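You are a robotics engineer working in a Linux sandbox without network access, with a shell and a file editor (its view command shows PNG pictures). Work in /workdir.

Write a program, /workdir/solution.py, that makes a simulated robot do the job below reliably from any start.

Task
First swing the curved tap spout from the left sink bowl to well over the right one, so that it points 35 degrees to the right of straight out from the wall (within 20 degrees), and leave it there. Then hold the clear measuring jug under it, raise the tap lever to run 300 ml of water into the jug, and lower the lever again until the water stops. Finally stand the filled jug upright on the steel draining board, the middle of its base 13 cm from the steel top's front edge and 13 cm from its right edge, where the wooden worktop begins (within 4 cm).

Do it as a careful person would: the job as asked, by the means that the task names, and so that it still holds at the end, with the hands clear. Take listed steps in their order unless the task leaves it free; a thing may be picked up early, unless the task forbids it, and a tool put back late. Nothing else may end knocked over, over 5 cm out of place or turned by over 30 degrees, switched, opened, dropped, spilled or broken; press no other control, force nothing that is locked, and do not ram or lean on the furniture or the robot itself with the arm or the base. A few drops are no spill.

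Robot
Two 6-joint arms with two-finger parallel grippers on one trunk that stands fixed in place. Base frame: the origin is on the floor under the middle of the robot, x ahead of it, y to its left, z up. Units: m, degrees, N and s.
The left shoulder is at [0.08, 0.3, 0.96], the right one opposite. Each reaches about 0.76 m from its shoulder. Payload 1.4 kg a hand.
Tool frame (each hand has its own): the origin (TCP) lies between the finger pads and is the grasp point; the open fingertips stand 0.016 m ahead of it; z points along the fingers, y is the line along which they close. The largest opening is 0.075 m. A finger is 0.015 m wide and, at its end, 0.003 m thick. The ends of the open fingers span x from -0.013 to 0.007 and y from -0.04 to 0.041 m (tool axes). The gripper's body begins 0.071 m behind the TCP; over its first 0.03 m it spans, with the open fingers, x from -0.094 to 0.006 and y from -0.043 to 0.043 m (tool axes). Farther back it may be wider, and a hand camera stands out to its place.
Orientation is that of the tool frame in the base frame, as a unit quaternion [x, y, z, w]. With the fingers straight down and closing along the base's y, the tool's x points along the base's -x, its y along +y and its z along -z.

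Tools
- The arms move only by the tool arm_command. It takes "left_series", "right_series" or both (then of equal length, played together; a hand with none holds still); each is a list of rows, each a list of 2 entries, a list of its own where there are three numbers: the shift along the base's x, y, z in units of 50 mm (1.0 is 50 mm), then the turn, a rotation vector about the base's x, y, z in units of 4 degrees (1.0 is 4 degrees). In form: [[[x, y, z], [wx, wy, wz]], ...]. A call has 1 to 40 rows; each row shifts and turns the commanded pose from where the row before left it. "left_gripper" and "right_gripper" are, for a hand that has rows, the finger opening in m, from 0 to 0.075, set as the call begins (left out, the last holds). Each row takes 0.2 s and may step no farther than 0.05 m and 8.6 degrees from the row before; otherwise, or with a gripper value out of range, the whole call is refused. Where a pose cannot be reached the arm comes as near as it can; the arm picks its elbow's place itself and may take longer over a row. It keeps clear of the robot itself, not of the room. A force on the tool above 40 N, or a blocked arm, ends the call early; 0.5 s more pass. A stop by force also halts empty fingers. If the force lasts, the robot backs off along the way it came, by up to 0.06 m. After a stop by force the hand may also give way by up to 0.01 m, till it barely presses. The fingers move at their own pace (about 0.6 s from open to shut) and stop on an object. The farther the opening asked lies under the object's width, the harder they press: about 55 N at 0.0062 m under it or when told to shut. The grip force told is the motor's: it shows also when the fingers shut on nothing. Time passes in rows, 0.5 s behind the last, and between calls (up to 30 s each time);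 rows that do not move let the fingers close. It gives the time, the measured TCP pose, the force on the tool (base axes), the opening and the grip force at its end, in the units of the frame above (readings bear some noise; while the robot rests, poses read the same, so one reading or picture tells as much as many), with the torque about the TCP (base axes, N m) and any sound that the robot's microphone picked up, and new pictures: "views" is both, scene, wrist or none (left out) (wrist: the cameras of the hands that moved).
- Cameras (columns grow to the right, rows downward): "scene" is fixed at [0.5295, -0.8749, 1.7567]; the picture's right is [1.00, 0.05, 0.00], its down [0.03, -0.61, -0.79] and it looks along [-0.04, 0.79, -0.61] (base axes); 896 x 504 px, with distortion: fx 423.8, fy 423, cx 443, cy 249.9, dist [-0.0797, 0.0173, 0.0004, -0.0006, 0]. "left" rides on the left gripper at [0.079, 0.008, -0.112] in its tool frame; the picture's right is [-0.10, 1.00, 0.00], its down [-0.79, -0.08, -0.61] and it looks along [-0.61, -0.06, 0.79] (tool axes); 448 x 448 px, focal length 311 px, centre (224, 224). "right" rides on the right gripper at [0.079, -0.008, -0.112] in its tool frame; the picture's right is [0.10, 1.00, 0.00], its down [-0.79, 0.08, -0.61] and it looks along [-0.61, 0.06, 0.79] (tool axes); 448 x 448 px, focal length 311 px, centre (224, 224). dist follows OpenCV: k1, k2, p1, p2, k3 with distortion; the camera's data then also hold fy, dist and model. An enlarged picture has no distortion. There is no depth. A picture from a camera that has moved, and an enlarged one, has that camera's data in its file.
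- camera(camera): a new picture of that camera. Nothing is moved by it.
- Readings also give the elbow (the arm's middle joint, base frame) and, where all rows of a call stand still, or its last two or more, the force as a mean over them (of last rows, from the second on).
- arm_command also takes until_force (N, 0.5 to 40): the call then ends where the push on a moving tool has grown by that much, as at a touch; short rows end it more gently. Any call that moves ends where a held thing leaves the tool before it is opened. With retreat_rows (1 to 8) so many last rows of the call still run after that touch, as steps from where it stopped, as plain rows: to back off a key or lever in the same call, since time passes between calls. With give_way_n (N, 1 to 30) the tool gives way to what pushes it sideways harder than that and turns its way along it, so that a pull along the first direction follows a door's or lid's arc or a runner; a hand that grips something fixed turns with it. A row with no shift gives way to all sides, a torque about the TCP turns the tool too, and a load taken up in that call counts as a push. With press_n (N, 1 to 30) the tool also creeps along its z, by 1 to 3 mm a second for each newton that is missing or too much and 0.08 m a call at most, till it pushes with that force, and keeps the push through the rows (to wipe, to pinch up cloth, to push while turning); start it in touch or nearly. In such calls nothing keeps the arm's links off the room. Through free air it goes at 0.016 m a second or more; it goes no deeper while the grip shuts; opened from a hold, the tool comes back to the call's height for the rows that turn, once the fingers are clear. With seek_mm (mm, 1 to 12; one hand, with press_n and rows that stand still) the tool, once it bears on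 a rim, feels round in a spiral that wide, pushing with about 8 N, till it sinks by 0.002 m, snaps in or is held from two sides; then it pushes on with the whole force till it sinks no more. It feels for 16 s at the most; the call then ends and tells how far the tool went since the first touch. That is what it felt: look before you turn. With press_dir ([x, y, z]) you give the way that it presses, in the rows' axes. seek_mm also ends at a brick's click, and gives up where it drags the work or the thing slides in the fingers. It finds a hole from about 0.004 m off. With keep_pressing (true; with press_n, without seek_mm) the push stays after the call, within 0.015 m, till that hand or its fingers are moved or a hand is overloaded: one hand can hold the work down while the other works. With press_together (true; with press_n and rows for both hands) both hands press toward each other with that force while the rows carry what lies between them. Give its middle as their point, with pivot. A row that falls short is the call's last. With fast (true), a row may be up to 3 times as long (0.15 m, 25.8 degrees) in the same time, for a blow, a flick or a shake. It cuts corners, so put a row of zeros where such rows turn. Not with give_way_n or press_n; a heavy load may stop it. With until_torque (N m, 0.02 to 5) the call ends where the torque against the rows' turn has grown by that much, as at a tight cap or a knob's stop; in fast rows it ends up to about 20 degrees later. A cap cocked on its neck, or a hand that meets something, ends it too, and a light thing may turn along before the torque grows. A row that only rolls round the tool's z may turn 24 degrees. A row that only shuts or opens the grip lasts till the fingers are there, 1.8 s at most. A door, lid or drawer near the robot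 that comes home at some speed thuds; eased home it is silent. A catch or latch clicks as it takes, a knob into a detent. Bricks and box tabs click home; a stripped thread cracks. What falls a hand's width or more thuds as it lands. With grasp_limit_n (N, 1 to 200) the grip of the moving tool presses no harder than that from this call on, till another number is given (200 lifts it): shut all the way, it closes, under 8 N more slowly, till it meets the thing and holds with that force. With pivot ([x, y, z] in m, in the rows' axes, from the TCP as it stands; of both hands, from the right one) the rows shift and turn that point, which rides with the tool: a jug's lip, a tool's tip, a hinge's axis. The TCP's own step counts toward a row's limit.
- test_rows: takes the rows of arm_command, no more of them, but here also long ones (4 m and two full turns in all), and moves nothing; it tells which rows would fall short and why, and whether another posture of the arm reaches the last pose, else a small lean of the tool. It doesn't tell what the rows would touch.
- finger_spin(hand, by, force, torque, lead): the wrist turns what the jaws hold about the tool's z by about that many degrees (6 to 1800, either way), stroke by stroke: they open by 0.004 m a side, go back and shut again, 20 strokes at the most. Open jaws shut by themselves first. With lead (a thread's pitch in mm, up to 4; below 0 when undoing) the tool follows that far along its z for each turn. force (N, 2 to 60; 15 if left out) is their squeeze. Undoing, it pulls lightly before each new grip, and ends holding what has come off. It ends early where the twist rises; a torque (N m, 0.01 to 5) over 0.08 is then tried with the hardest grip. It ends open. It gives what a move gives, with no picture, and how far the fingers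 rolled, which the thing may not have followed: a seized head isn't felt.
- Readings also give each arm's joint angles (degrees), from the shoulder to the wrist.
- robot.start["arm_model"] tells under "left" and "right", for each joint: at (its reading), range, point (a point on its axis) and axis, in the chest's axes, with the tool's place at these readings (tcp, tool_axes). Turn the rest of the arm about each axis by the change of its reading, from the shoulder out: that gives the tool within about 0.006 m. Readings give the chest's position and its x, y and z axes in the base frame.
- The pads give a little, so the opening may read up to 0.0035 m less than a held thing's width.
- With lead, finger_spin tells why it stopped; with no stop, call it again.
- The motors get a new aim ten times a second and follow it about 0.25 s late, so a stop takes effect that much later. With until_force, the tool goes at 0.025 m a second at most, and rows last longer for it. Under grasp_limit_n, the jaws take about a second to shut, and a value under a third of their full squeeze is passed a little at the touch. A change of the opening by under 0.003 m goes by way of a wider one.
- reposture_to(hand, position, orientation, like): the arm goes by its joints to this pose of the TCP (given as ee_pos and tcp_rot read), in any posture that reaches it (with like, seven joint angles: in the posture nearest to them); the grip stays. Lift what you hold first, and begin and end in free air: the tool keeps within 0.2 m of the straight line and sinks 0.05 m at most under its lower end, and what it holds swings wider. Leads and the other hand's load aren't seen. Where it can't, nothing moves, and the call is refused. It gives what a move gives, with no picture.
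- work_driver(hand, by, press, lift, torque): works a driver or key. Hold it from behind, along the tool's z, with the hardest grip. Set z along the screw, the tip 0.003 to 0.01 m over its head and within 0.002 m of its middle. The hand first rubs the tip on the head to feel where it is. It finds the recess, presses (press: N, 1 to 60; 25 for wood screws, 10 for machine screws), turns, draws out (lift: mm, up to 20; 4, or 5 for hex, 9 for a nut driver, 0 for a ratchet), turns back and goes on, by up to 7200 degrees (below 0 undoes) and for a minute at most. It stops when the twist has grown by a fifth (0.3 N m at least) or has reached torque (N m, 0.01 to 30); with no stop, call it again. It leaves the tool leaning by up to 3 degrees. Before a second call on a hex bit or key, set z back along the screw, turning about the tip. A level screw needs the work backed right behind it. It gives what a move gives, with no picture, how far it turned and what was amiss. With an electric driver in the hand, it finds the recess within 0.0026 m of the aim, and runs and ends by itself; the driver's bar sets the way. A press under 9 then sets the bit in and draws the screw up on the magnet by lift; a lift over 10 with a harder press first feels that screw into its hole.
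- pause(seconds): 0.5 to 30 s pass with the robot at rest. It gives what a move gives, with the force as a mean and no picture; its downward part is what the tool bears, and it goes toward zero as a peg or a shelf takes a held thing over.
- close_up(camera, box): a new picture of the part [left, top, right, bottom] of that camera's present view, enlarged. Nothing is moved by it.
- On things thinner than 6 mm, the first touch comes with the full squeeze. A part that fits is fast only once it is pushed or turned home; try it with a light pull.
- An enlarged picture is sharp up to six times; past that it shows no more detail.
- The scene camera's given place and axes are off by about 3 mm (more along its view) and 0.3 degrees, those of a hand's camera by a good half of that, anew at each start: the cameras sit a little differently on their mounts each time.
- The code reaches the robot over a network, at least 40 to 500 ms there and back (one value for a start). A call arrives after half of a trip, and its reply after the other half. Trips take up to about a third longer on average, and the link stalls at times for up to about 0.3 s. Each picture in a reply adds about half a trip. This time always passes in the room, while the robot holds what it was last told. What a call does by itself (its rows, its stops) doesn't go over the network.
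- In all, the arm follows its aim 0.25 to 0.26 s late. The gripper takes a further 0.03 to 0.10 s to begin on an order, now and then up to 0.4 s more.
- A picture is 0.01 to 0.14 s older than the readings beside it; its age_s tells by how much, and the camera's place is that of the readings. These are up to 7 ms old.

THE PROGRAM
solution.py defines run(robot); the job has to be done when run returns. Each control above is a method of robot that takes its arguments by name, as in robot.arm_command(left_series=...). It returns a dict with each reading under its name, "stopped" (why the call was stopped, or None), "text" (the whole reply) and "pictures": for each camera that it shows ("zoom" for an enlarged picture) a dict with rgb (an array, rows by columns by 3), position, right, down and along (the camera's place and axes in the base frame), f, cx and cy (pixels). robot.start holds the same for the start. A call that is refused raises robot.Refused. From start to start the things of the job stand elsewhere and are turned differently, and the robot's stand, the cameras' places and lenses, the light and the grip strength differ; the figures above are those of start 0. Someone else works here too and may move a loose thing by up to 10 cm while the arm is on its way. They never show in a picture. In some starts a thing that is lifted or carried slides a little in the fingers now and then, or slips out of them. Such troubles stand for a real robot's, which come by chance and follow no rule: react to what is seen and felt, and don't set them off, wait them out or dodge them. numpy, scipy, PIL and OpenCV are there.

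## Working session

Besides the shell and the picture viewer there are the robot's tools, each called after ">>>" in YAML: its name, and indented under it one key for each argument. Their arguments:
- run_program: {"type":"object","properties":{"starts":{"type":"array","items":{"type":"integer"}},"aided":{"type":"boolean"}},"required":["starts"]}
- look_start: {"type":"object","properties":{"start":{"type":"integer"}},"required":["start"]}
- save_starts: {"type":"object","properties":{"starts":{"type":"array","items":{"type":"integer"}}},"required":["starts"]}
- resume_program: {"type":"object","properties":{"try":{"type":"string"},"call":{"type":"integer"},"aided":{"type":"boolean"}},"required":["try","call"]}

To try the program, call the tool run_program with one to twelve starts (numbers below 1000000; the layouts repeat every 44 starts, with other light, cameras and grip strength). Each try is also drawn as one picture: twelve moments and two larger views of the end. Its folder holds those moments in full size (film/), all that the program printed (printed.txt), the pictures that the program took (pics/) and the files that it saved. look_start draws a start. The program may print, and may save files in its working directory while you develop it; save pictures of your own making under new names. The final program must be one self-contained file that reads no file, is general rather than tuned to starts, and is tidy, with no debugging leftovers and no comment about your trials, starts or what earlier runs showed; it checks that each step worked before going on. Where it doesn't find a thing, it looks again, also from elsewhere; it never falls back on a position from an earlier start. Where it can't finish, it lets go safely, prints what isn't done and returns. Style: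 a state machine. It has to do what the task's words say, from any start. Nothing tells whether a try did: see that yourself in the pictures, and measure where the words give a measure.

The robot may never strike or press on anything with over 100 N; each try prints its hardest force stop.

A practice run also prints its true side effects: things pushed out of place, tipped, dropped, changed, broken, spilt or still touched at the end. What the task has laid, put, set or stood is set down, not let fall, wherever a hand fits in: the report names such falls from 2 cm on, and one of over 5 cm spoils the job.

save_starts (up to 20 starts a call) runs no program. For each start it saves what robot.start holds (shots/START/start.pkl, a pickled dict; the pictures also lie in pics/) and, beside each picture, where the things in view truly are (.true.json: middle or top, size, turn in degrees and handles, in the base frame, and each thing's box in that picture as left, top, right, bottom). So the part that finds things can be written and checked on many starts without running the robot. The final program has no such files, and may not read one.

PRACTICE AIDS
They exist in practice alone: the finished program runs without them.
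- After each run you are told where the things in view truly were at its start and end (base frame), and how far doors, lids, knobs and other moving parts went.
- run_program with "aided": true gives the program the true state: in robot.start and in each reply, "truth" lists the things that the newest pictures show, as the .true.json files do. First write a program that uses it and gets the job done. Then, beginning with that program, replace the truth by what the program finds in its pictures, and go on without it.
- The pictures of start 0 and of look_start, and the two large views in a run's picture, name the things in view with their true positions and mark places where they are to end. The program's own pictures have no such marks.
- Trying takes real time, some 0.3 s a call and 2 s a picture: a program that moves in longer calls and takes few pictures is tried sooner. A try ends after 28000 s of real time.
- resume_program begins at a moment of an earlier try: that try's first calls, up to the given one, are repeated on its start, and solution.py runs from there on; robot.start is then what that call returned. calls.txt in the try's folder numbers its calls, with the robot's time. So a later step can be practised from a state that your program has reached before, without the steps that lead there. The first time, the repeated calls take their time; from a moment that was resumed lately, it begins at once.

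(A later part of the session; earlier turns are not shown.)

View /workdir/v/a.png

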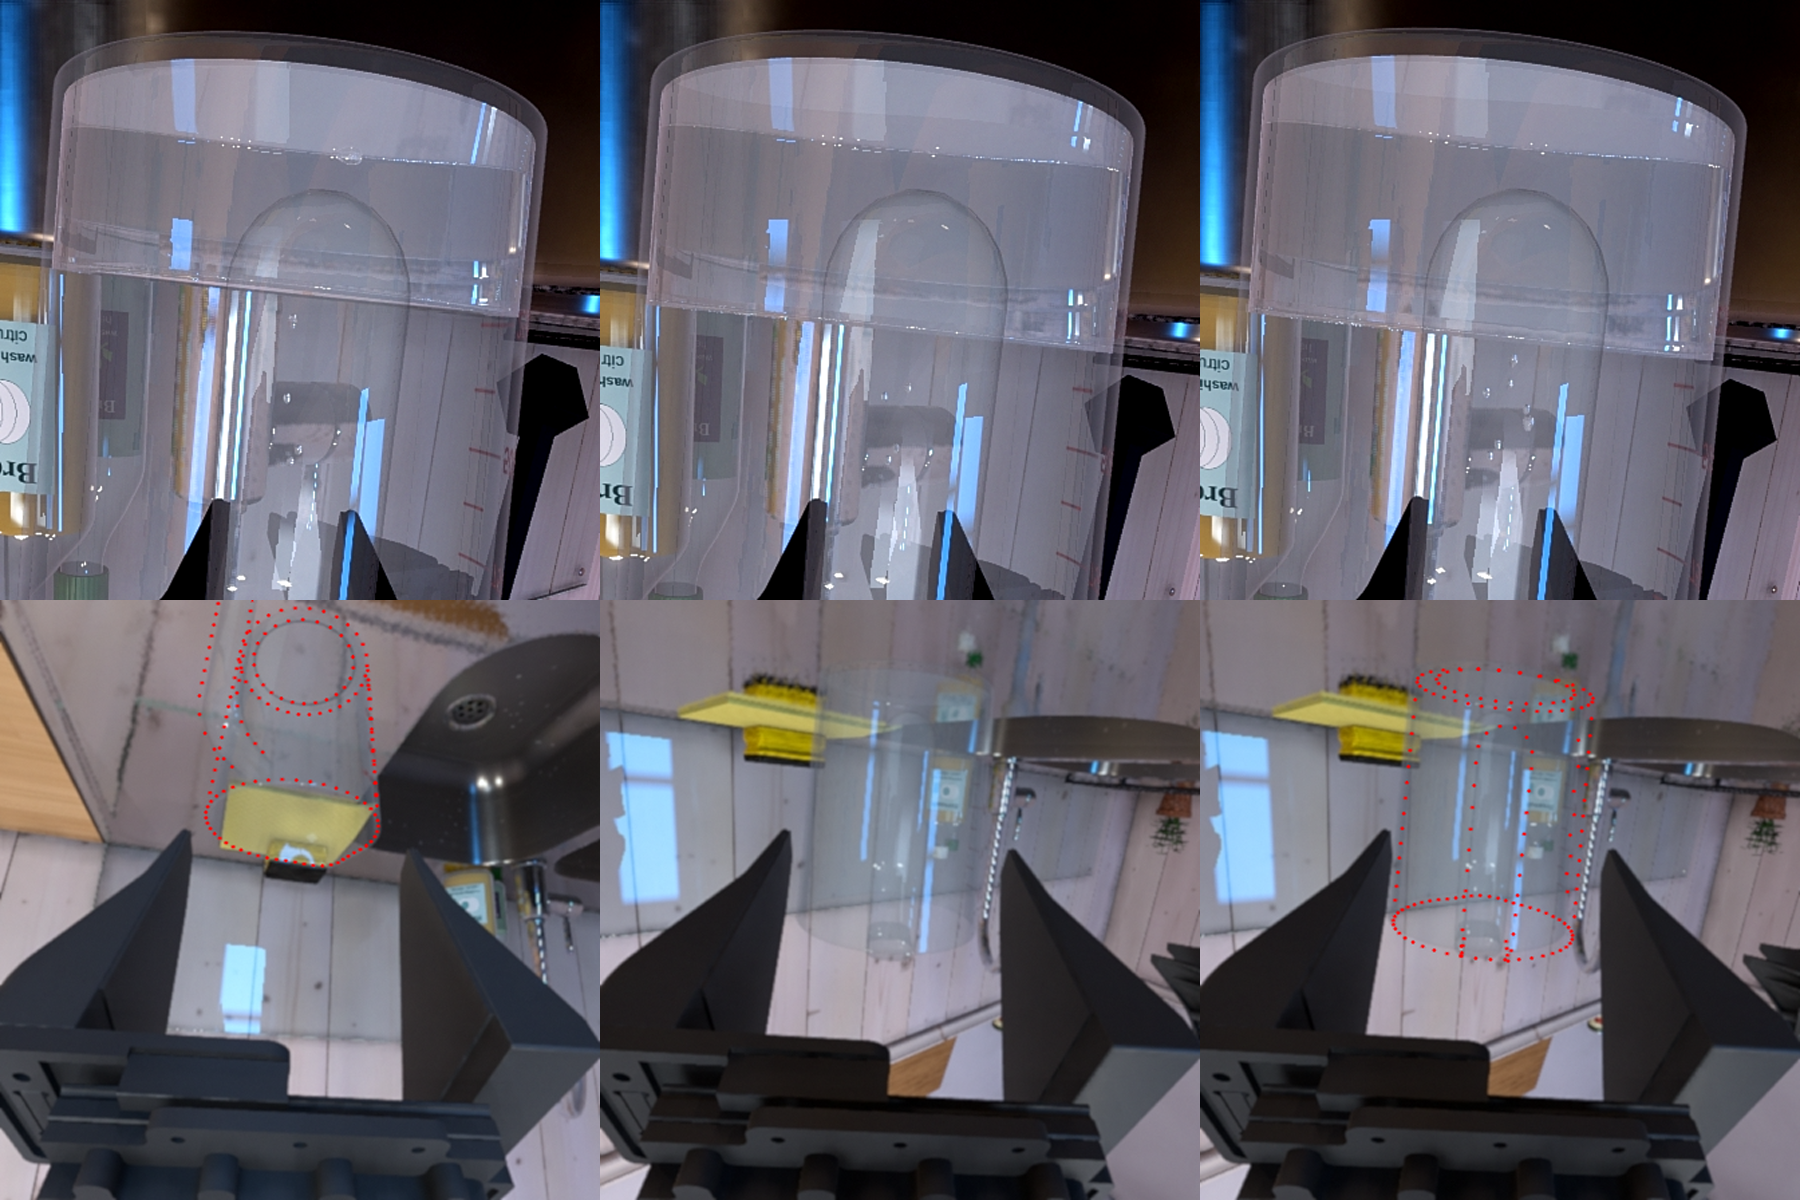

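```bash
cd /workdir && wc -l src/*.py && cat src/10_geometry.py src/20_arm.py
```

```text
   68 src/10_geometry.py
  235 src/20_arm.py
  385 src/30_vision.py
  531 src/40_job.py
 1219 total
"""Swings the spout over the right bowl, runs 300 ml into the measuring jug and stands it on the draining board."""
import itertools
from collections import Counter, namedtuple

import cv2
import numpy as np
from scipy.ndimage import gaussian_filter1d, maximum_filter1d
from scipy.spatial.transform import Rotation

# ---------------------------------------------------------------- geometry (m, degrees)

UP = np.array([0.0, 0.0, 1.0])


class Pose(namedtuple("Pose", "p R")):
    """A place p and axes R (as columns)."""

    def __matmul__(self, other):
        return Pose(self.p + self.R @ other.p, self.R @ other.R)

    def inverse(self):
        return Pose(-self.R.T @ self.p, self.R.T)

    def place(self, points):
        return np.asarray(points) @ self.R.T + self.p

    def shifted(self, shift):
        return Pose(self.p + shift, self.R)

    def turned(self, rotation_vector, about):
        turn = rotation(rotation_vector)
        return Pose(about + turn @ (self.p - about), turn @ self.R)

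    def towards(self, other, part):
        return Pose(self.p + part * (other.p - self.p), rotation(part * turn_between(self, other)) @ self.R)


def rotation(vector):
    return Rotation.from_rotvec(np.radians(vector)).as_matrix()


def turn_between(a, b):
    return np.degrees(Rotation.from_matrix(b.R @ a.R.T).as_rotvec())


def heading(azimuth):
    return np.array([np.cos(np.radians(azimuth)), np.sin(np.radians(azimuth)), 0.0])


def azimuth_of(vector):
    return np.degrees(np.arctan2(vector[1], vector[0]))


def wrap(angle):
    return (angle + 180) % 360 - 180


def upright(position, azimuth):
    return Pose(np.asarray(position, float), rotation(azimuth * UP))


def hand_pose(position, azimuth, dip):
    """Fingers pointing along the azimuth and dip degrees down, closing level, with the hand's camera below them."""
    z = heading(azimuth) * np.cos(np.radians(dip)) - UP * np.sin(np.radians(dip))
    y = heading(azimuth + 90)
    return Pose(np.asarray(position, float), np.c_[np.cross(y, z), y, z])


# ---------------------------------------------------------------- the arms

MOUNT = {"left": np.array([0.06, 0.3, 0.96]), "right": np.array([0.06, -0.3, 0.96])}
SHOULDER, UPPER_ARM, FOREARM, WRIST, ELBOW_BEND = 0.02, 0.264, 0.2522, 0.074, 13.74
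TCP_FROM_WRIST = np.array([0.0438, 0.0, 0.1664])
JOINT_LOW = np.array([-148.0, -60.0, 20.0, -88.0, -88.0, -118.0])
JOINT_HIGH = np.array([148.0, 118.0, 170.0, 88.0, 88.0, 118.0])
JOINT_STIFFNESS = np.array([80.0, 80.0, 80.0, 40.0, 10.0, 10.0])  # N m per radian
LEAST_BEND = 13.0  # a straighter elbow can't be steered
FIRST_DOUBT, DRIFT = np.repeat([0.5, 3.0, 0.007], 3), np.repeat([0.15, 0.3, 0.0015], 3)  # arm, wrist, mount
WIDE_OPEN = 0.075
ROW_TIME = 0.2
FINGER = np.array([[0.008, 0, 0.017], [0.008, 0.004, 0.017], [-0.013, 0, 0.017], [0.007, 0.026, -0.056],
                   [0.007, 0, -0.07], [0.007, 0.026, -0.07], [-0.09, 0, -0.07]])
GRIPPER_FACE = np.array([[0.007, y, z] for y in (-0.1, 0.1) for z in (-0.062, -0.12)])


def joints_for(pose, least_bend=0.0):
    """The joint angles for a pose that is given from the arm's mount; beyond reach, those of the stretched arm."""
    wrist = pose.place(-TCP_FROM_WRIST)
    yaw = azimuth_of(wrist)
    out, side, z = heading(yaw), heading(yaw + 90), pose.R[:, 2]
    lean = np.arctan2(z @ out, z[2]) % (2 * np.pi)
    r, h = wrist @ out - WRIST * np.sin(lean) - SHOULDER, wrist[2] - WRIST * np.cos(lean)
    cosine = (r * r + h * h - UPPER_ARM**2 - FOREARM**2) / (2 * UPPER_ARM * FOREARM)
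    bend = np.arccos(np.clip(cosine, -1, np.cos(np.radians(least_bend))))
    lift = np.degrees(np.arctan2(r, h) - np.arctan2(FOREARM * np.sin(bend), UPPER_ARM + FOREARM * np.cos(bend)))
    elbow = np.degrees(bend) + ELBOW_BEND
    x = out * np.cos(lean) - UP * np.sin(lean)
    roll = np.degrees(np.arctan2(pose.R[:, 0] @ np.cross(z, x), pose.R[:, 0] @ x))
    return np.array([yaw, lift, elbow, wrap(np.degrees(lean) - lift - elbow), np.degrees(np.arcsin(z @ side)), roll])


def chain(q):
    """The tool's pose from the arm's mount, and its shift (m) and turn (radians) for a radian of each joint, as rows."""
    out, side = heading(q[0]), heading(q[0] + 90)
    leans = np.radians([q[1], q[1] + q[2] - ELBOW_BEND, q[1] + q[2] + q[3]])
    links = np.outer(np.sin(leans), out) + np.outer(np.cos(leans), UP)
    points = np.cumsum([0 * UP, SHOULDER * out, *(links.T * [UPPER_ARM, FOREARM, WRIST]).T, 0 * UP], axis=0)
    x = np.cross(side, links[2])
    R = np.c_[x, side, links[2]] @ rotation([-q[4], 0, 0]) @ rotation([0, 0, q[5]])
    tool, axes = Pose(points[-1] + R @ TCP_FROM_WRIST, R), np.array([UP, side, side, side, -x, R[:, 2]])
    return tool, np.c_[np.cross(axes, tool.p - points), axes]


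HOME_MOTION = chain(np.array([0.0, 5.0, 87.0, 88.0, 0.0, 0.0]))[1][:, :3]  # the tool's shifts, straight ahead with the fingers down


class Trouble(Exception):
    """A step that can't be done."""


class Stopped(Exception):
    """A move of that arm ended early."""

    def __init__(self, arm):
        self.arm = arm


class Link:
    """The robot, with its newest readings."""

    def __init__(self, robot):
        self.robot, self.readings, self.arms = robot, robot.start, []

    def call(self, control, **arguments):
        try:
            reply = getattr(self.robot, control)(**arguments)
        except self.robot.Refused as refusal:
            raise Trouble(f"{control} was refused: {refusal}") from refusal
        if "left_ee_pos" in reply:
            self.readings = reply
        return reply


class Arm:
    """One arm. Its poses are those that the hand truly has in the sink's frame, as far as its camera has shown."""

    def __init__(self, link, side, sink):
        self.link, self.side = link, side
        link.arms.append(self)
        self.mount = MOUNT[side] - sink
        self.offsets = np.zeros(6)  # of the joints, from their readings
        self.doubt = np.diag(FIRST_DOUBT**2)  # the covariance of offsets and mount
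        self.load = None  # a weight (N) and its centre in the tool frame
        self.told = self.read_joints

    def reading(self, name):
        return self.link.readings[f"{self.side}_{name}"]

    @property
    def gap(self):
        return self.reading("finger_gap")

    @property
    def read_pose(self):
        return Pose(np.array(self.reading("ee_pos")), Rotation.from_quat(self.reading("tcp_rot")).as_matrix())

    @property
    def read_joints(self):
        return joints_for(self.read_pose.shifted(-MOUNT[self.side]))

    @property
    def pose(self):
        return self.pose_at(self.read_joints)

    @property
    def aim(self):
        """Where the hand would be if its joints had no friction."""
        return self.pose_at(self.told + self.sag(self.told + self.sag(self.told)))

    def error(self, q):
        """The true joint angles less the readings q: the offsets, and what undoes the shift they give the home posture."""
        motion, shift = chain(q)[1], self.offsets @ HOME_MOTION
        return self.offsets - np.linalg.solve(motion @ motion.T + 0.015**2 * np.eye(6), motion[:, :3] @ shift)

    def pose_at(self, q):
        return chain(q + self.error(q))[0].shifted(self.mount)

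    def least_bend(self, pose):
        """The straightest that the elbow truly gets on the way to this pose; its error grows as the arm stretches."""
        out = pose.place(-TCP_FROM_WRIST) - self.mount
        shift, bends = np.radians(self.offsets) @ HOME_MOTION @ out / np.linalg.norm(out), np.radians(np.arange(LEAST_BEND, 40))
        return np.degrees(bends + max(shift, 0) / 0.129 * bends / (bends**2 + 0.143**2)).min()

    def joints(self, pose):
        """The readings at which the hand is at this pose, or as near it as the arm reaches."""
        q = true = joints_for(pose.shifted(-self.mount), self.least_bend(pose))
        for _ in range(10):
            q = true - self.error(q)
        return q

    def sag(self, q):
        """How far the load bends the soft joints."""
        if self.load is None:
            return np.zeros(6)
        (tool, motion), (weight, centre) = chain(q + self.error(q)), self.load
        return np.degrees(motion @ np.r_[-weight * UP, np.cross(tool.R @ centre, -weight * UP)] / JOINT_STIFFNESS)

    def order_for(self, pose):
        q = self.joints(pose)
        return q - self.sag(q)

    def bearing(self, point):
        return azimuth_of(point - self.mount)

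    def ease(self, pose):
        """How far inside its range the arm is at this pose, in degrees; below zero it can't be reached."""
        true, wrist = joints_for(pose.shifted(-self.mount)), pose.place(-TCP_FROM_WRIST) - self.mount
        q = np.array([true, true - self.error(true)])
        return min((q - JOINT_LOW).min(), (JOINT_HIGH - q).min(), true[2] - ELBOW_BEND - self.least_bend(pose),
                   400 * (np.hypot(*wrist[:2]) - 0.13))

    def learn(self, seen, clearly):
        """A Kalman step for the offsets and the mount: the hand was seen at this pose, by things about 0.3 m ahead."""
        def miss_with(state):
            self.offsets, self.mount = state[:6], state[6:]
            pose = self.pose
            return np.r_[seen.p - pose.p, turn_between(pose, seen)]

        doubt, blur = self.doubt + np.diag(DRIFT**2), np.diag(np.repeat([0.0012, 0.2], 3) * (1 if clearly else 2))
        blur[:3, 3:] = np.cross(seen.R @ [-0.09, 0.0, 0.29], np.radians(blur[3:, 3:])).T
        state = before = np.r_[self.offsets, self.mount]
        for _ in range(3):
            slope = np.stack([miss_with(state) - miss_with(state + d) for d in 1e-4 * np.eye(9)], -1) / 1e-4
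            miss = miss_with(state) + slope @ (state - before)
            if miss @ np.linalg.solve(slope @ doubt @ slope.T + blur @ blur.T, miss) > 40:
                doubt = doubt + np.diag(FIRST_DOUBT**2) if clearly else doubt / 4
            gain = doubt @ slope.T @ np.linalg.inv(slope @ doubt @ slope.T + blur @ blur.T)
            state = before + gain @ miss
        self.offsets, self.mount, self.doubt = state[:6], state[6:], doubt - gain @ slope @ doubt

    def follow(self, orders, grip=None):
        """Plays the joint angles as rows."""
        options = {} if grip is None else {f"{self.side}_gripper": grip}
        for first in range(0, len(orders), 40):
            part = [self.told, *np.clip(orders[first:first + 40], JOINT_LOW, JOINT_HIGH)]
            poses = [chain(q)[0] for q in part]
            rows = [[((b.p - a.p) / 0.05).tolist(), (turn_between(a, b) / 4).tolist()] for a, b in zip(poses, poses[1:])]
            reply = self.link.call("arm_command", **{f"{self.side}_series": rows}, **options)
            self.told = part[-1]
            if reply["stopped"] or any("out of reach" in name for name in reply):
                for arm in self.link.arms if reply["stopped"] else [self]:
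                    arm.told = arm.read_joints - arm.sag(arm.read_joints)
                raise Stopped(self)

    def trace(self, order_at, step, **options):
        """Follows the joint angles order_at(0..1) from where the arm was told to be, at about step m a row.

        Where the joints' errors change much it goes slower, since they change at a limited pace."""
        lag = self.told - order_at(0.0)
        path = np.clip([order_at(t) + (1 - t) * lag for t in np.linspace(0, 1, 61)], JOINT_LOW, JOINT_HIGH)
        poses = [chain(q)[0] for q in path]
        ways = [max(np.linalg.norm(b.p - a.p), 0.006 * np.linalg.norm(turn_between(a, b))) for a, b in zip(poses, poses[1:])]
        turns, slips = (np.abs(np.diff(angles, axis=0)).max(1) for angles in (path, [self.error(q) for q in path]))
        along = np.r_[0, np.cumsum(np.max([ways, 0.005 * turns, step / 0.8 * slips], axis=0))]
        times = np.linspace(0, 1, int(1.3 * along[-1] / step) + 3)[1:]
        eased = along[-1] * (times - 0.3 * np.sin(2 * np.pi * times) / (2 * np.pi))
        self.follow(np.stack([np.interp(eased, along, joint) for joint in path.T], -1), **options)

    def move(self, pose_at, step, **options):
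        self.trace(lambda t: self.order_for(pose_at(t)), step, **options)

    def glide(self, pose, step=0.025, **options):
        """Takes the tool to the pose along a straight line."""
        start = self.aim
        self.move(lambda t: start.towards(pose, t), step, **options)

    def swing(self, pose, step=0.035, **options):
        """Takes the tool to the pose with all joints turning evenly."""
        self.trace(lambda t, end=self.order_for(pose): end, step, **options)

    def settle(self, pose, within=0.004):
        """Asks for more until the tool, which friction holds back, is at the pose."""
        for _ in range(3):
            if not within < np.linalg.norm(self.pose_at(self.joints(pose)).p - self.pose.p) < 0.06:
                break
            order = self.told + self.joints(pose) - self.read_joints
            order = joints_for(chain(order)[0], LEAST_BEND - 3)
            self.trace(lambda t: order, 0.02)

        self.follow([self.told] * 3, grip=opening)

    def view(self, box=None):
        """A new picture of the hand's camera, or of a part of it, with the hand itself left out."""
        if box is None:
            picture = self.link.call("camera", camera=self.side)["pictures"][self.side]
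        else:
            picture = self.link.call("close_up", camera=self.side, box=box)["pictures"]["zoom"]
        view, hand = View(picture, self.pose @ self.read_pose.inverse()), self.pose
        for side in 1, -1:
            view.hide(hand.place((FINGER + [0, self.gap / 2, 0]) * [1, side, 1]))
        view.hide(hand.place(GRIPPER_FACE))
        return view
```

```bash
cd /workdir && cat src/40_job.py
```

```text
# ---------------------------------------------------------------- the job

GOAL = np.array([STEEL_FRONT + 0.13, STEEL_RIGHT + 0.13, BOARD_Z])
BOARD = (-0.48, -0.06), (-0.74, -0.34)
SPOUT_ANGLE = 35.0
VOLUME = 300.0
JUG_WEIGHT = 1.9
HANDLE_GRIP = hand_pose([0.0645, 0.0, 0.081], 180, 22)
CARRY_HEIGHT = 0.034
STREAM_ROOM = 0.048
LEVER_PLAY, LEVER_FLOW = 4.8, 0.68  # degrees that the soft wrist loses; ml a row for each degree beyond them
LEVER_SHUT = [-6, -6, -3]  # presses it lightly to its stop
SINK_SEEN, KITCHEN_SEEN, SPOUT_SEEN, JUG_SEEN, WATER_SEEN = 0.12, 0.16, 0.12, 0.11, 0.42
MOST_VISITS = 10


class Job:
    """A state machine: each state does one step, checks it and returns the state that follows."""

    def __init__(self, robot):
        self.link = Link(robot)
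        self.visits = Counter()
        self.spout = self.jug = None  # as last seen
        self.seat = None  # how the jug sits in the fingers, while they are shut on its handle
        self.on_lever = None  # the pose of the hand, while it is shut on the lever
        self.volume = 0.0  # ml, as last seen in the jug
        self.dosed = self.dosed_then = 0.0  # ml that the lever's strokes should have given: by now, and by that time
        self.misses = 0
        self.tap_shut, self.jug_stood, self.giving_up = True, False, False

    def run(self):
        state = self.locate_sink
        while state:
            try:
                self.visits[state] += 1
                if self.visits[state] > MOST_VISITS:
                    raise Trouble(f"{state.__name__.replace('_', ' ')} was tried too often")
                state = state()
            except Stopped as stop:
                self.stopped_arm, state = stop.arm, self.recover
            except Trouble as trouble:
                print(f"Can't go on: {trouble}.")
                state = None if self.giving_up else self.give_up
        steps = {"swinging the spout over the right bowl": self.spout_swung,
                 f"running {VOLUME:.0f} ml into the jug (it holds {self.volume:.0f} ml)": abs(self.volume - VOLUME) < 25,
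                 "shutting the tap": self.tap_shut,
                 "standing the jug at its place on the board": self.jug_stood}
        undone = [step for step, done in steps.items() if not done]
        print(f"Not done: {'; '.join(undone)}." if undone else f"Done: the jug holds {self.volume:.0f} ml.")

    def note(self, *words):
        pass

    @property
    def spout_swung(self):
        return self.spout is not None and abs(self.spout - SPOUT_ANGLE) < 9

    @property
    def filled(self):
        return self.likely_volume > VOLUME - 7

    @property
    def gain(self):
        """How much water has run for each ml dosed."""
        return (self.volume + 30) / (self.dosed_then + 30)

    @property
    def likely_volume(self):
        return self.volume + self.gain * (self.dosed - self.dosed_then)

    @property
    def weight(self):
        return JUG_WEIGHT + 0.00981 * self.likely_volume

    @property
    def holding(self):
        return self.seat is not None and 0.012 < self.jug_arm.gap < 0.026

    @property
    def held(self):
        """The jug's pose in the tool frame."""
        return HANDLE_GRIP.inverse() @ nudge(self.seat, HANDLE_MIDDLE)

    # ---- looking

    def look(self, arm, first=False):
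        """A picture of the hand's camera. The kitchen in it tells the arm where its hand truly is."""
        view, hand, clear = arm.view(), arm.pose, not (arm is self.jug_arm and self.holding)
        kitchen, quality = find_kitchen(view, hand.p, *((0.015, 3.5, 3) if first else (0.005, 0.8, 0)))
        if quality < KITCHEN_SEEN + 0.05 and clear and not first:
            wide, wide_quality = find_kitchen(view, hand.p, 0.015, 3.5, 3)
            if wide_quality > quality + 0.03:
                kitchen, quality = wide, wide_quality
        view.placed = quality > KITCHEN_SEEN
        if view.placed:
            arm.learn(kitchen.inverse() @ hand, clear)
            view.camera = arm.pose @ hand.inverse() @ view.camera
        self.note("look", arm.side, round(quality, 2), (1000 * (arm.pose.p - hand.p)).round(), turn_between(hand, arm.pose).round(1), *([arm.offsets[3:].round(1)] if first else []))
        return view

    def scene_view(self, points):
        picture = self.link.call("close_up", camera="scene", box=self.scene.box(points))["pictures"]["zoom"]
        return View(picture, self.to_sink)

    def see_jug(self, reach):
        """Looks for the standing jug where it was last seen and within reach of there. Tells how far it has moved."""
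        view, (x, y, _) = self.look(self.jug_arm), self.jug.p
        jug, quality = best_of([fit_standing_jug(view, self.jug), find_jug(view, (x - reach, x + reach), (y - reach, y + reach))])
        self.note("see jug", round(quality, 2), jug.p.round(3), round(azimuth_of(jug.R[:, 0])))
        if quality < JUG_SEEN:
            return np.inf
        moved = np.linalg.norm(jug.place(HANDLE_MIDDLE) - self.jug.place(HANDLE_MIDDLE))
        self.jug = upright([*jug.place(0.07 * UP)[:2], BOARD_Z], azimuth_of(jug.R[:, 0]))
        return moved

    def see_seat(self, view):
        """Measures anew how the jug sits in the fingers."""
        seat, quality = fit_seat(view, self.jug_arm.pose @ HANDLE_GRIP.inverse(), self.seat, self.dosed > 0)
        self.note("seat", round(quality, 2), (seat * [1000, 1000, 1000, 1, 1, 1]).round(1))
        if quality > JUG_SEEN:
            self.seat = seat
        return quality > JUG_SEEN

    def see_held_jug(self):
        return self.see_seat(self.look(self.jug_arm))

    def see_water(self):
        """Measures the water in the held jug, once it has come to rest. Tells whether it was seen."""
        arm, most = self.jug_arm, self.volume + 1.5 * (self.dosed - self.dosed_then)
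        for margin in 40, 150:
            self.link.call("pause", seconds=1.5)
            whole = arm.view()
            self.see_seat(whole)
            view = arm.view(whole.box((arm.pose @ self.held).place(np.r_[ring(0.06, -0.004), ring(0.06, 0.07)])))
            self.see_seat(view)
            volume, clearness = find_volume(view, arm.pose @ self.held, max(self.volume - margin, 30), most + margin)
            self.note("water", volume, round(clearness, 2), "expected", round(self.likely_volume))
            if clearness > WATER_SEEN:
                self.volume, self.dosed_then = volume, self.dosed
                return True
        return False

    # ---- planning

    def rest_pose(self, arm, azimuth=0.0, dip=35.0):
        return hand_pose(arm.mount + 0.33 * heading(azimuth) + 0.2 * UP, azimuth, dip)

    def out_of_sight_pose(self, rank):
        """A resting pose of the jug's arm that leaves the scene camera a clear view of the board."""
        arm, board = self.jug_arm, np.array([np.mean(BOARD[0]), np.mean(BOARD[1]), 1.0])
        sight = board + np.outer(np.linspace(0, 1, 30), self.scene.camera.p - board)
        poses = [self.rest_pose(arm, azimuth) for azimuth in (40, 0, -35, -70)]
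        poses.sort(key=lambda pose: -min(np.linalg.norm(sight - pose.place([0, 0, z]), axis=1).min() for z in (0, -0.2)))
        return poses[rank % 2]

    def outlet(self, angle, z):
        return z * UP - SPOUT_REACH * heading(angle)

    def handle_ease(self, jug):
        arm, grip = self.jug_arm, jug @ HANDLE_GRIP
        back = grip.shifted(0.07 * jug.R[:, 0])
        off_worktop = back.place(-TCP_FROM_WRIST)[1] - (STEEL_RIGHT - 0.14)
        sideways = abs(arm.joints(back)[4])
        return min(arm.ease(grip), arm.ease(back), arm.ease(back.shifted(0.13 * UP)), 400 * off_worktop, 75 - sideways)

    def plan_turn(self, jug):
        """A pinch on the rim, and where to stand the jug with it so that its handle faces the arm, or more nearly so."""
        arm, places = self.jug_arm, []
        for x, y, off in itertools.product((-0.33, -0.27, -0.21), (-0.45, -0.53), range(-110, 111, 10)):
            spot = np.array([x, y, BOARD_Z])
            place = upright(spot, arm.bearing(spot) + 180 + off)
            ease = self.handle_ease(place)
            places.append((min(ease, 20) if ease > 12 else -abs(off) / 4, place))
        places.sort(key=lambda entry: -entry[0])
        best, best_score = None, -np.inf
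        for dip, side, at in itertools.product((50, 40, 32), (1, -1), [*range(50, 141, 15), *range(-50, -141, -15)]):
            pinch = hand_pose(0.057 * heading(at) + 0.132 * UP, at + 90 * side, dip)

            def room(where):
                return min(arm.ease(where @ pinch), arm.ease((where @ pinch).shifted(0.07 * UP)))

            if room(jug) < 4:
                continue
            for merit, place in places:
                turn = azimuth_of((place @ pinch).R[:, 2]) - azimuth_of((jug @ pinch).R[:, 2])
                score = merit + 0.3 * dip - 0.03 * abs(turn) - 15 * np.linalg.norm(place.p - jug.p)
                if score > best_score and room(place) >= 4:
                    best, best_score = (pinch, place, turn), score
        if best is None:
            raise Trouble("the jug stands out of reach")
        return best

    def over_bowl(self):
        spot = self.outlet(self.spout, BOARD_Z + CARRY_HEIGHT)
        bearing = self.jug_arm.bearing(spot)
        return upright(spot - 0.08 * heading(bearing), bearing + 180)

    def under_spout(self):
        """The jug under the spout's mouth. Where the arm is short, the jug is held lower, leaning back and off centre."""
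        arm, spot = self.jug_arm, self.outlet(self.spout, 0.895) - 0.006 * LEFT
        bearing = arm.bearing(spot)
        for short in np.arange(0, 0.041, 0.002):
            jug = upright(spot - short * heading(bearing) - min(short, 0.025) * UP, bearing + 180)
            jug = jug.turned(-np.clip(500 * (short - 0.016), 0, 10) * heading(bearing + 90), jug.p + JUG_HEIGHT * UP)
            if arm.ease(jug @ self.held.inverse()) > 1:
                break
        return jug

    def stream_offset(self):
        """How far from the middle of the jug's mouth the water would fall."""
        mouth = (self.jug_arm.pose @ self.held).place(JUG_HEIGHT * UP)
        return np.hypot(*(mouth - self.outlet(self.spout, 0.0))[:2])

    def at_lever(self, back=0.0, up=0.0):
        """The fingers round the lever. Where the arm is short, they point up a little and take it nearer their tips."""
        arm, pin = self.tap_arm, LEVER_PIVOT + 0.056 * UP
        for part in np.linspace(0, 1, 11):
            grip = hand_pose(pin, arm.bearing(pin), 2 - 12 * min(1.4 * part, 1))
            grip = grip.shifted((0.005 - 0.013 * part) * grip.R[:, 2])
            if arm.ease(grip) > 1:
                break
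        if np.linalg.norm(arm.pose_at(arm.joints(grip)).p - grip.p) > 0.008:
            raise Trouble("the lever is out of the free hand's reach")
        return grip.shifted(-back * heading(arm.bearing(pin)) + up * UP)

    # ---- states: getting ready

    def locate_sink(self):
        picture = self.link.call("camera", camera="scene")["pictures"]["scene"]
        sink, quality = find_sink(View(picture, NO_CHANGE))
        self.note("sink", round(quality, 2), sink.p.round(3))
        if quality < SINK_SEEN:
            return self.locate_sink
        self.to_sink = sink.inverse()
        self.scene = View(picture, self.to_sink)
        middle = np.array([-0.2, -0.2, BOARD_Z])
        self.tap_arm, self.jug_arm = (Arm(self.link, side, sink.place(middle) - middle) for side in ("left", "right"))
        return self.place_hands

    def place_hands(self):
        """Raises each hand to face the tap and finds out where it truly is."""
        for arm in self.tap_arm, self.jug_arm:
            if arm.pose.p[2] < 1.0:
                arm.glide(arm.pose.shifted((1.02 - arm.pose.p[2]) * UP))
            for more, dip in (0, 35), (-12, 27), (12, 42), (0, 20):
                arm.swing(self.rest_pose(arm, 0.6 * arm.bearing(0 * UP) + more, dip), grip=WIDE_OPEN)
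                if self.look(arm, first=True).placed:
                    break
            else:
                raise Trouble(f"the {arm.side} camera doesn't show the kitchen")
        return self.check_spout

    # ---- states: the spout

    def check_spout(self):
        arm, retries = self.tap_arm, self.visits[self.check_spout] - self.visits[self.swing_spout] - 1
        bearing = arm.bearing(0 * UP) + (0, 8, -8)[retries % 3]
        arm.swing(hand_pose(1.15 * UP - 0.31 * heading(bearing), bearing, -5))
        view = self.look(arm)
        angle, quality = find_spout(view)
        self.note("spout", round(angle, 1), round(quality, 2))
        if quality < SPOUT_SEEN or not view.placed:
            return self.check_spout
        self.spout = angle
        return self.seek_jug if self.spout_swung else self.swing_spout

    def swing_spout(self):
        """Puts the open fingers astride the spout's mouth and pushes it round."""
        arm, way = self.tap_arm, np.sign(SPOUT_ANGLE - self.spout)

        def astride(angle, pushing=0.0, back=0.0):
            outlet = self.outlet(angle, 1.176)
            bearing = arm.bearing(outlet)
            pose = hand_pose(outlet, bearing + np.clip(angle - bearing, -10, 20), -10)
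            return pose.shifted(pose.R @ [0, -0.026 * way * pushing, 0.01 - back])

        first, last = self.spout, SPOUT_ANGLE + 2.5 * way
        arm.glide(astride(first, back=0.09))
        self.look(arm)
        arm.glide(astride(first))
        arm.glide(astride(first, 1))
        arm.move(lambda t: astride(first + t * (last - first), 1), 0.015)
        arm.glide(astride(SPOUT_ANGLE))
        arm.glide(astride(SPOUT_ANGLE, back=0.1))
        return self.check_spout

    # ---- states: getting hold of the jug

    def seek_jug(self):
        """Looks over the whole board with the scene camera; if that fails twice, part by part with the hand's."""
        if self.misses < 2:
            self.jug_arm.swing(self.out_of_sight_pose(self.misses), grip=WIDE_OPEN)
            view = self.scene_view(np.r_[grid(*BOARD, BOARD_Z), grid(*BOARD, BOARD_Z + JUG_HEIGHT)])
            self.jug, quality = find_jug(view, *BOARD)
            self.note("scene jug", round(quality, 2), self.jug.p.round(3), round(azimuth_of(self.jug.R[:, 0])))
        elif self.misses < 6:
            self.jug = upright(grid(*(np.interp([0.25, 0.75], [0, 1], ends) for ends in BOARD), BOARD_Z)[self.misses - 2], 0)
        else:
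            raise Trouble("the jug isn't to be seen on the board")
        return self.inspect_jug

    def inspect_jug(self):
        """Looks at the jug from close by, where it was last seen, and decides what to do with it."""
        arm, spot = self.jug_arm, self.jug.p
        bearing, distance = arm.bearing(spot), np.hypot(*(spot - arm.mount)[:2])
        above = (arm.mount + max(distance - 0.14, 0.22) * heading(bearing)) * [1, 1, 0] + 1.13 * UP
        arm.swing(hand_pose(above, bearing, 55), grip=WIDE_OPEN)
        if self.see_jug(0.12) == np.inf:
            self.misses += 1
            return self.seek_jug
        self.misses = 0
        if np.linalg.norm(self.jug.p - spot) > 0.04:
            return self.inspect_jug
        self.jug_stood = self.filled and np.linalg.norm(self.jug.p - GOAL) < 0.025
        if self.jug_stood or self.giving_up:
            return self.clear_hands
        return self.take_jug if self.handle_ease(self.jug) > 6 else self.turn_jug

    def turn_jug(self):
        """Pinches the rim and turns the jug so that its handle can be reached."""
        arm = self.jug_arm
        pinch, place, turn = self.plan_turn(self.jug)
        self.note("turn", round(turn), place.p, round(azimuth_of(place.R[:, 0])), "dip", round(np.degrees(np.arcsin(-pinch.R[2, 2]))))
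        turn_from = azimuth_of(self.jug.R[:, 0])
        arm.swing((self.jug @ pinch).shifted(0.07 * UP), grip=0.055)
        if self.see_jug(0.05) > 0.025:
            return self.inspect_jug
        jug, azimuth = self.jug, azimuth_of(self.jug.R[:, 0])
        turn += wrap(turn_from - azimuth)

        def lifted(t):
            return upright(jug.p + t * (place.p - jug.p) + 0.018 * UP, azimuth + t * turn) @ pinch

        arm.glide((jug @ pinch).shifted(0.04 * UP))
        arm.glide(jug @ pinch, 0.015)
        arm.settle(jug @ pinch)
        arm.set_grip(0.0)
        if 0.002 < arm.gap < 0.01:
            arm.load = self.weight, pinch.inverse().place(0.07 * UP)
            arm.glide(lifted(0), 0.01)
            arm.move(lifted, 0.025)
            arm.load = None
            arm.glide(place @ pinch, 0.008)
            self.jug = place
        arm.set_grip(0.045)
        arm.glide(arm.pose.shifted(0.08 * UP), 0.015)
        return self.inspect_jug

    def take_jug(self):
        """Takes the handle deep between the fingers, so that their tips brace the jug's wall, and lifts it."""
        arm = self.jug_arm

        def before_handle(back, up=0.0):
            return (self.jug @ HANDLE_GRIP).shifted(back * self.jug.R[:, 0] + up * UP)

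        arm.swing(before_handle(0.07, 0.13), grip=WIDE_OPEN)
        arm.glide(before_handle(0.07))
        if self.see_jug(0.05) > 0.025:
            arm.glide(arm.aim.shifted(0.13 * UP))
            return self.inspect_jug
        arm.glide(before_handle(0.06))
        arm.glide(before_handle(0), 0.012)
        arm.settle(before_handle(0))
        arm.set_grip(0.0)
        off = HANDLE_GRIP @ arm.pose.inverse() @ self.jug
        self.seat = np.array([-0.0045, 0.0, off.place(HANDLE_MIDDLE)[2] - HANDLE_MIDDLE[2], 0.0, turn_between(NO_CHANGE, off)[1], 0.0])
        if not (self.holding and self.see_held_jug()):
            return self.let_go
        jug = arm.pose @ self.held
        self.carry(upright([*jug.p[:2], BOARD_Z + CARRY_HEIGHT], azimuth_of(jug.R[:, 0])), 0.01, 0.01)
        return self.stand_jug if self.filled else self.hold_under_spout

    def carry(self, jug, step=0.02, within=None):
        """Takes the held jug to that pose and checks that it is still in the fingers."""
        arm = self.jug_arm
        arm.load = self.weight, self.held.place(0.05 * UP)
        arm.glide(jug @ self.held.inverse(), step)
        if within:
            arm.settle(jug @ self.held.inverse(), within)
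        if not self.holding:
            raise Stopped(arm)

    def let_go(self):
        """Opens the hand and draws it back from the handle."""
        arm = self.jug_arm
        jug = arm.pose @ self.held
        self.jug = upright([*jug.p[:2], BOARD_Z], azimuth_of(jug.R[:, 0]))
        arm.load = self.seat = None
        arm.set_grip(WIDE_OPEN)
        back = arm.aim.shifted(0.07 * self.jug.R[:, 0])
        arm.glide(back, 0.012)
        arm.glide(back.shifted((1.11 - back.p[2]) * UP))
        return self.inspect_jug

    # ---- states: filling

    def hold_under_spout(self):
        if self.stream_offset() > 0.1:
            self.see_held_jug()
            self.carry(self.over_bowl())
        self.see_held_jug()
        for _ in range(3):
            self.carry(self.under_spout(), 0.012, 0.004)
            self.see_held_jug()
            miss = (self.jug_arm.pose @ self.held).p - self.under_spout().p
            self.note("under", (1000 * miss).round(), self.stream_offset())
            if np.linalg.norm(miss) < 0.008:
                break
        if self.stream_offset() > STREAM_ROOM:
            raise Trouble("the jug can't be held under the spout")
        return self.grip_lever

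    def grip_lever(self):
        arm = self.tap_arm
        arm.swing(self.at_lever(0.24, 0.08), grip=0.05)
        for back, up in (0.16, 0.04), (0.07, 0.01), (0.0, 0.0):
            arm.glide(self.at_lever(back, up), 0.025 if back else 0.012)
            self.look(arm)
        arm.settle(self.at_lever())
        arm.set_grip(0.0)
        if not 0.005 < arm.gap < 0.014:
            return self.leave_lever
        self.on_lever = arm.aim
        return self.fill

    def lever_rows(self, *angles):
        """The hand's roll about the lever's pivot now and after each row, and the water (ml) that a row gives there."""
        rolls = [-turn_between(self.on_lever, self.tap_arm.aim) @ AHEAD]
        for angle in angles:
            rolls += [*np.linspace(rolls[-1], angle, int(abs(angle - rolls[-1]) / 7.2) + 2)[1:]]
        return rolls, LEVER_FLOW * np.maximum(np.array(rolls) - LEVER_PLAY, 0)

    def turn_lever(self, *angles):
        """Rolls the hand, and the lever with it, through the angles in one call, and counts the water that this gives."""
        arm, (rolls, flows), began = self.tap_arm, self.lever_rows(*angles), self.link.readings["t"]
        self.dosed += flows[1:].sum()
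        arm.follow([arm.order_for(self.on_lever.turned(-roll * AHEAD, LEVER_PIVOT)) for roll in rolls[1:]])
        self.dosed += flows[0] * ((self.link.readings["t"] - began) / ROW_TIME - len(rolls[1:]))

    def fill(self):
        """Runs the water in a burst that falls a little short of what is missing, and reads the level."""
        if self.dosed > 2.5 * VOLUME:
            raise Trouble("the water in the jug doesn't rise as it should")
        if self.dosed == 0:
            self.turn_lever(22, 22)
            self.turn_lever(*LEVER_SHUT)
        else:
            missing = VOLUME - self.likely_volume
            dose = min(130, max(0.8 * missing, missing - 5)) / self.gain
            bursts = [[16 if dose > 30 else 12] * rows + LEVER_SHUT for rows in range(2, 25)]
            self.turn_lever(*min(bursts, key=lambda burst: abs(self.lever_rows(*burst)[1].sum() - dose)))
        self.note("dosed", round(self.dosed), round(self.gain, 2))
        if not self.holding:
            return self.leave_lever
        self.carry(self.under_spout(), 0.006, 0.012)
        self.see_water()
        return self.leave_lever if self.filled or self.stream_offset() > STREAM_ROOM else self.fill

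    def leave_lever(self):
        """Lets go of the shut lever and checks that the water has stopped."""
        arm = self.tap_arm
        if self.on_lever:
            self.turn_lever(*LEVER_SHUT)
        self.on_lever = None
        arm.set_grip(0.05)
        arm.glide(self.at_lever(0.07, 0.01), 0.012)
        arm.glide(self.at_lever(0.24, 0.08))
        if not self.holding:
            return self.let_go
        before, measured = self.volume, self.dosed == self.dosed_then
        if self.dosed and self.see_water() and measured:
            self.tap_shut = self.volume < before + 12
        if not self.tap_shut:
            return self.grip_lever
        return self.leave_spout if self.filled or self.giving_up else self.hold_under_spout

    # ---- states: standing the jug

    def leave_spout(self):
        self.tap_arm.swing(self.rest_pose(self.tap_arm, 10))
        self.carry(self.over_bowl(), 0.012, 0.008)
        return self.stand_jug

    def stand_jug(self):
        arm = self.jug_arm
        jug = max((upright(GOAL, arm.bearing(GOAL) + 180 + off) for off in sorted(range(-50, 51, 5), key=abs)),
                  key=lambda place: min(self.handle_ease(place), 25))
        self.see_held_jug()
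        self.carry(jug.shifted(CARRY_HEIGHT * UP))
        self.see_held_jug()
        self.carry(jug.shifted(0.015 * UP), 0.01)
        arm.load = None
        arm.glide(jug @ self.held.inverse(), 0.005)
        return self.let_go

    def clear_hands(self):
        self.jug_arm.swing(self.rest_pose(self.jug_arm, 10))
        return None

    # ---- states: when something has gone wrong

    def recover(self):
        """After a move that ended early: gets the hand clear and picks the job up again."""
        arm = self.stopped_arm
        if arm is self.tap_arm and self.seat is not None:
            return self.leave_lever
        if arm is self.tap_arm:
            arm.glide(arm.pose.shifted(-0.08 * arm.pose.R[:, 2]), 0.012)
            return self.check_spout
        if self.holding:
            return self.leave_spout if self.filled or self.giving_up else self.hold_under_spout
        if self.seat is not None:
            return self.let_go
        arm.load = None
        arm.set_grip(0.045)
        arm.glide(arm.pose.shifted(max(1.11 - arm.pose.p[2], 0.02) * UP), 0.012)
        return self.seek_jug if self.spout_swung else self.place_hands

    def give_up(self):
        """Shuts the tap and stands the jug down, if the hands have them."""
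        self.giving_up = True
        self.visits.clear()
        if not self.holding:
            return None
        return self.leave_lever if self.tap_arm.pose.p[0] > -0.15 else self.leave_spout


def run(robot):
    Job(robot).run()
```

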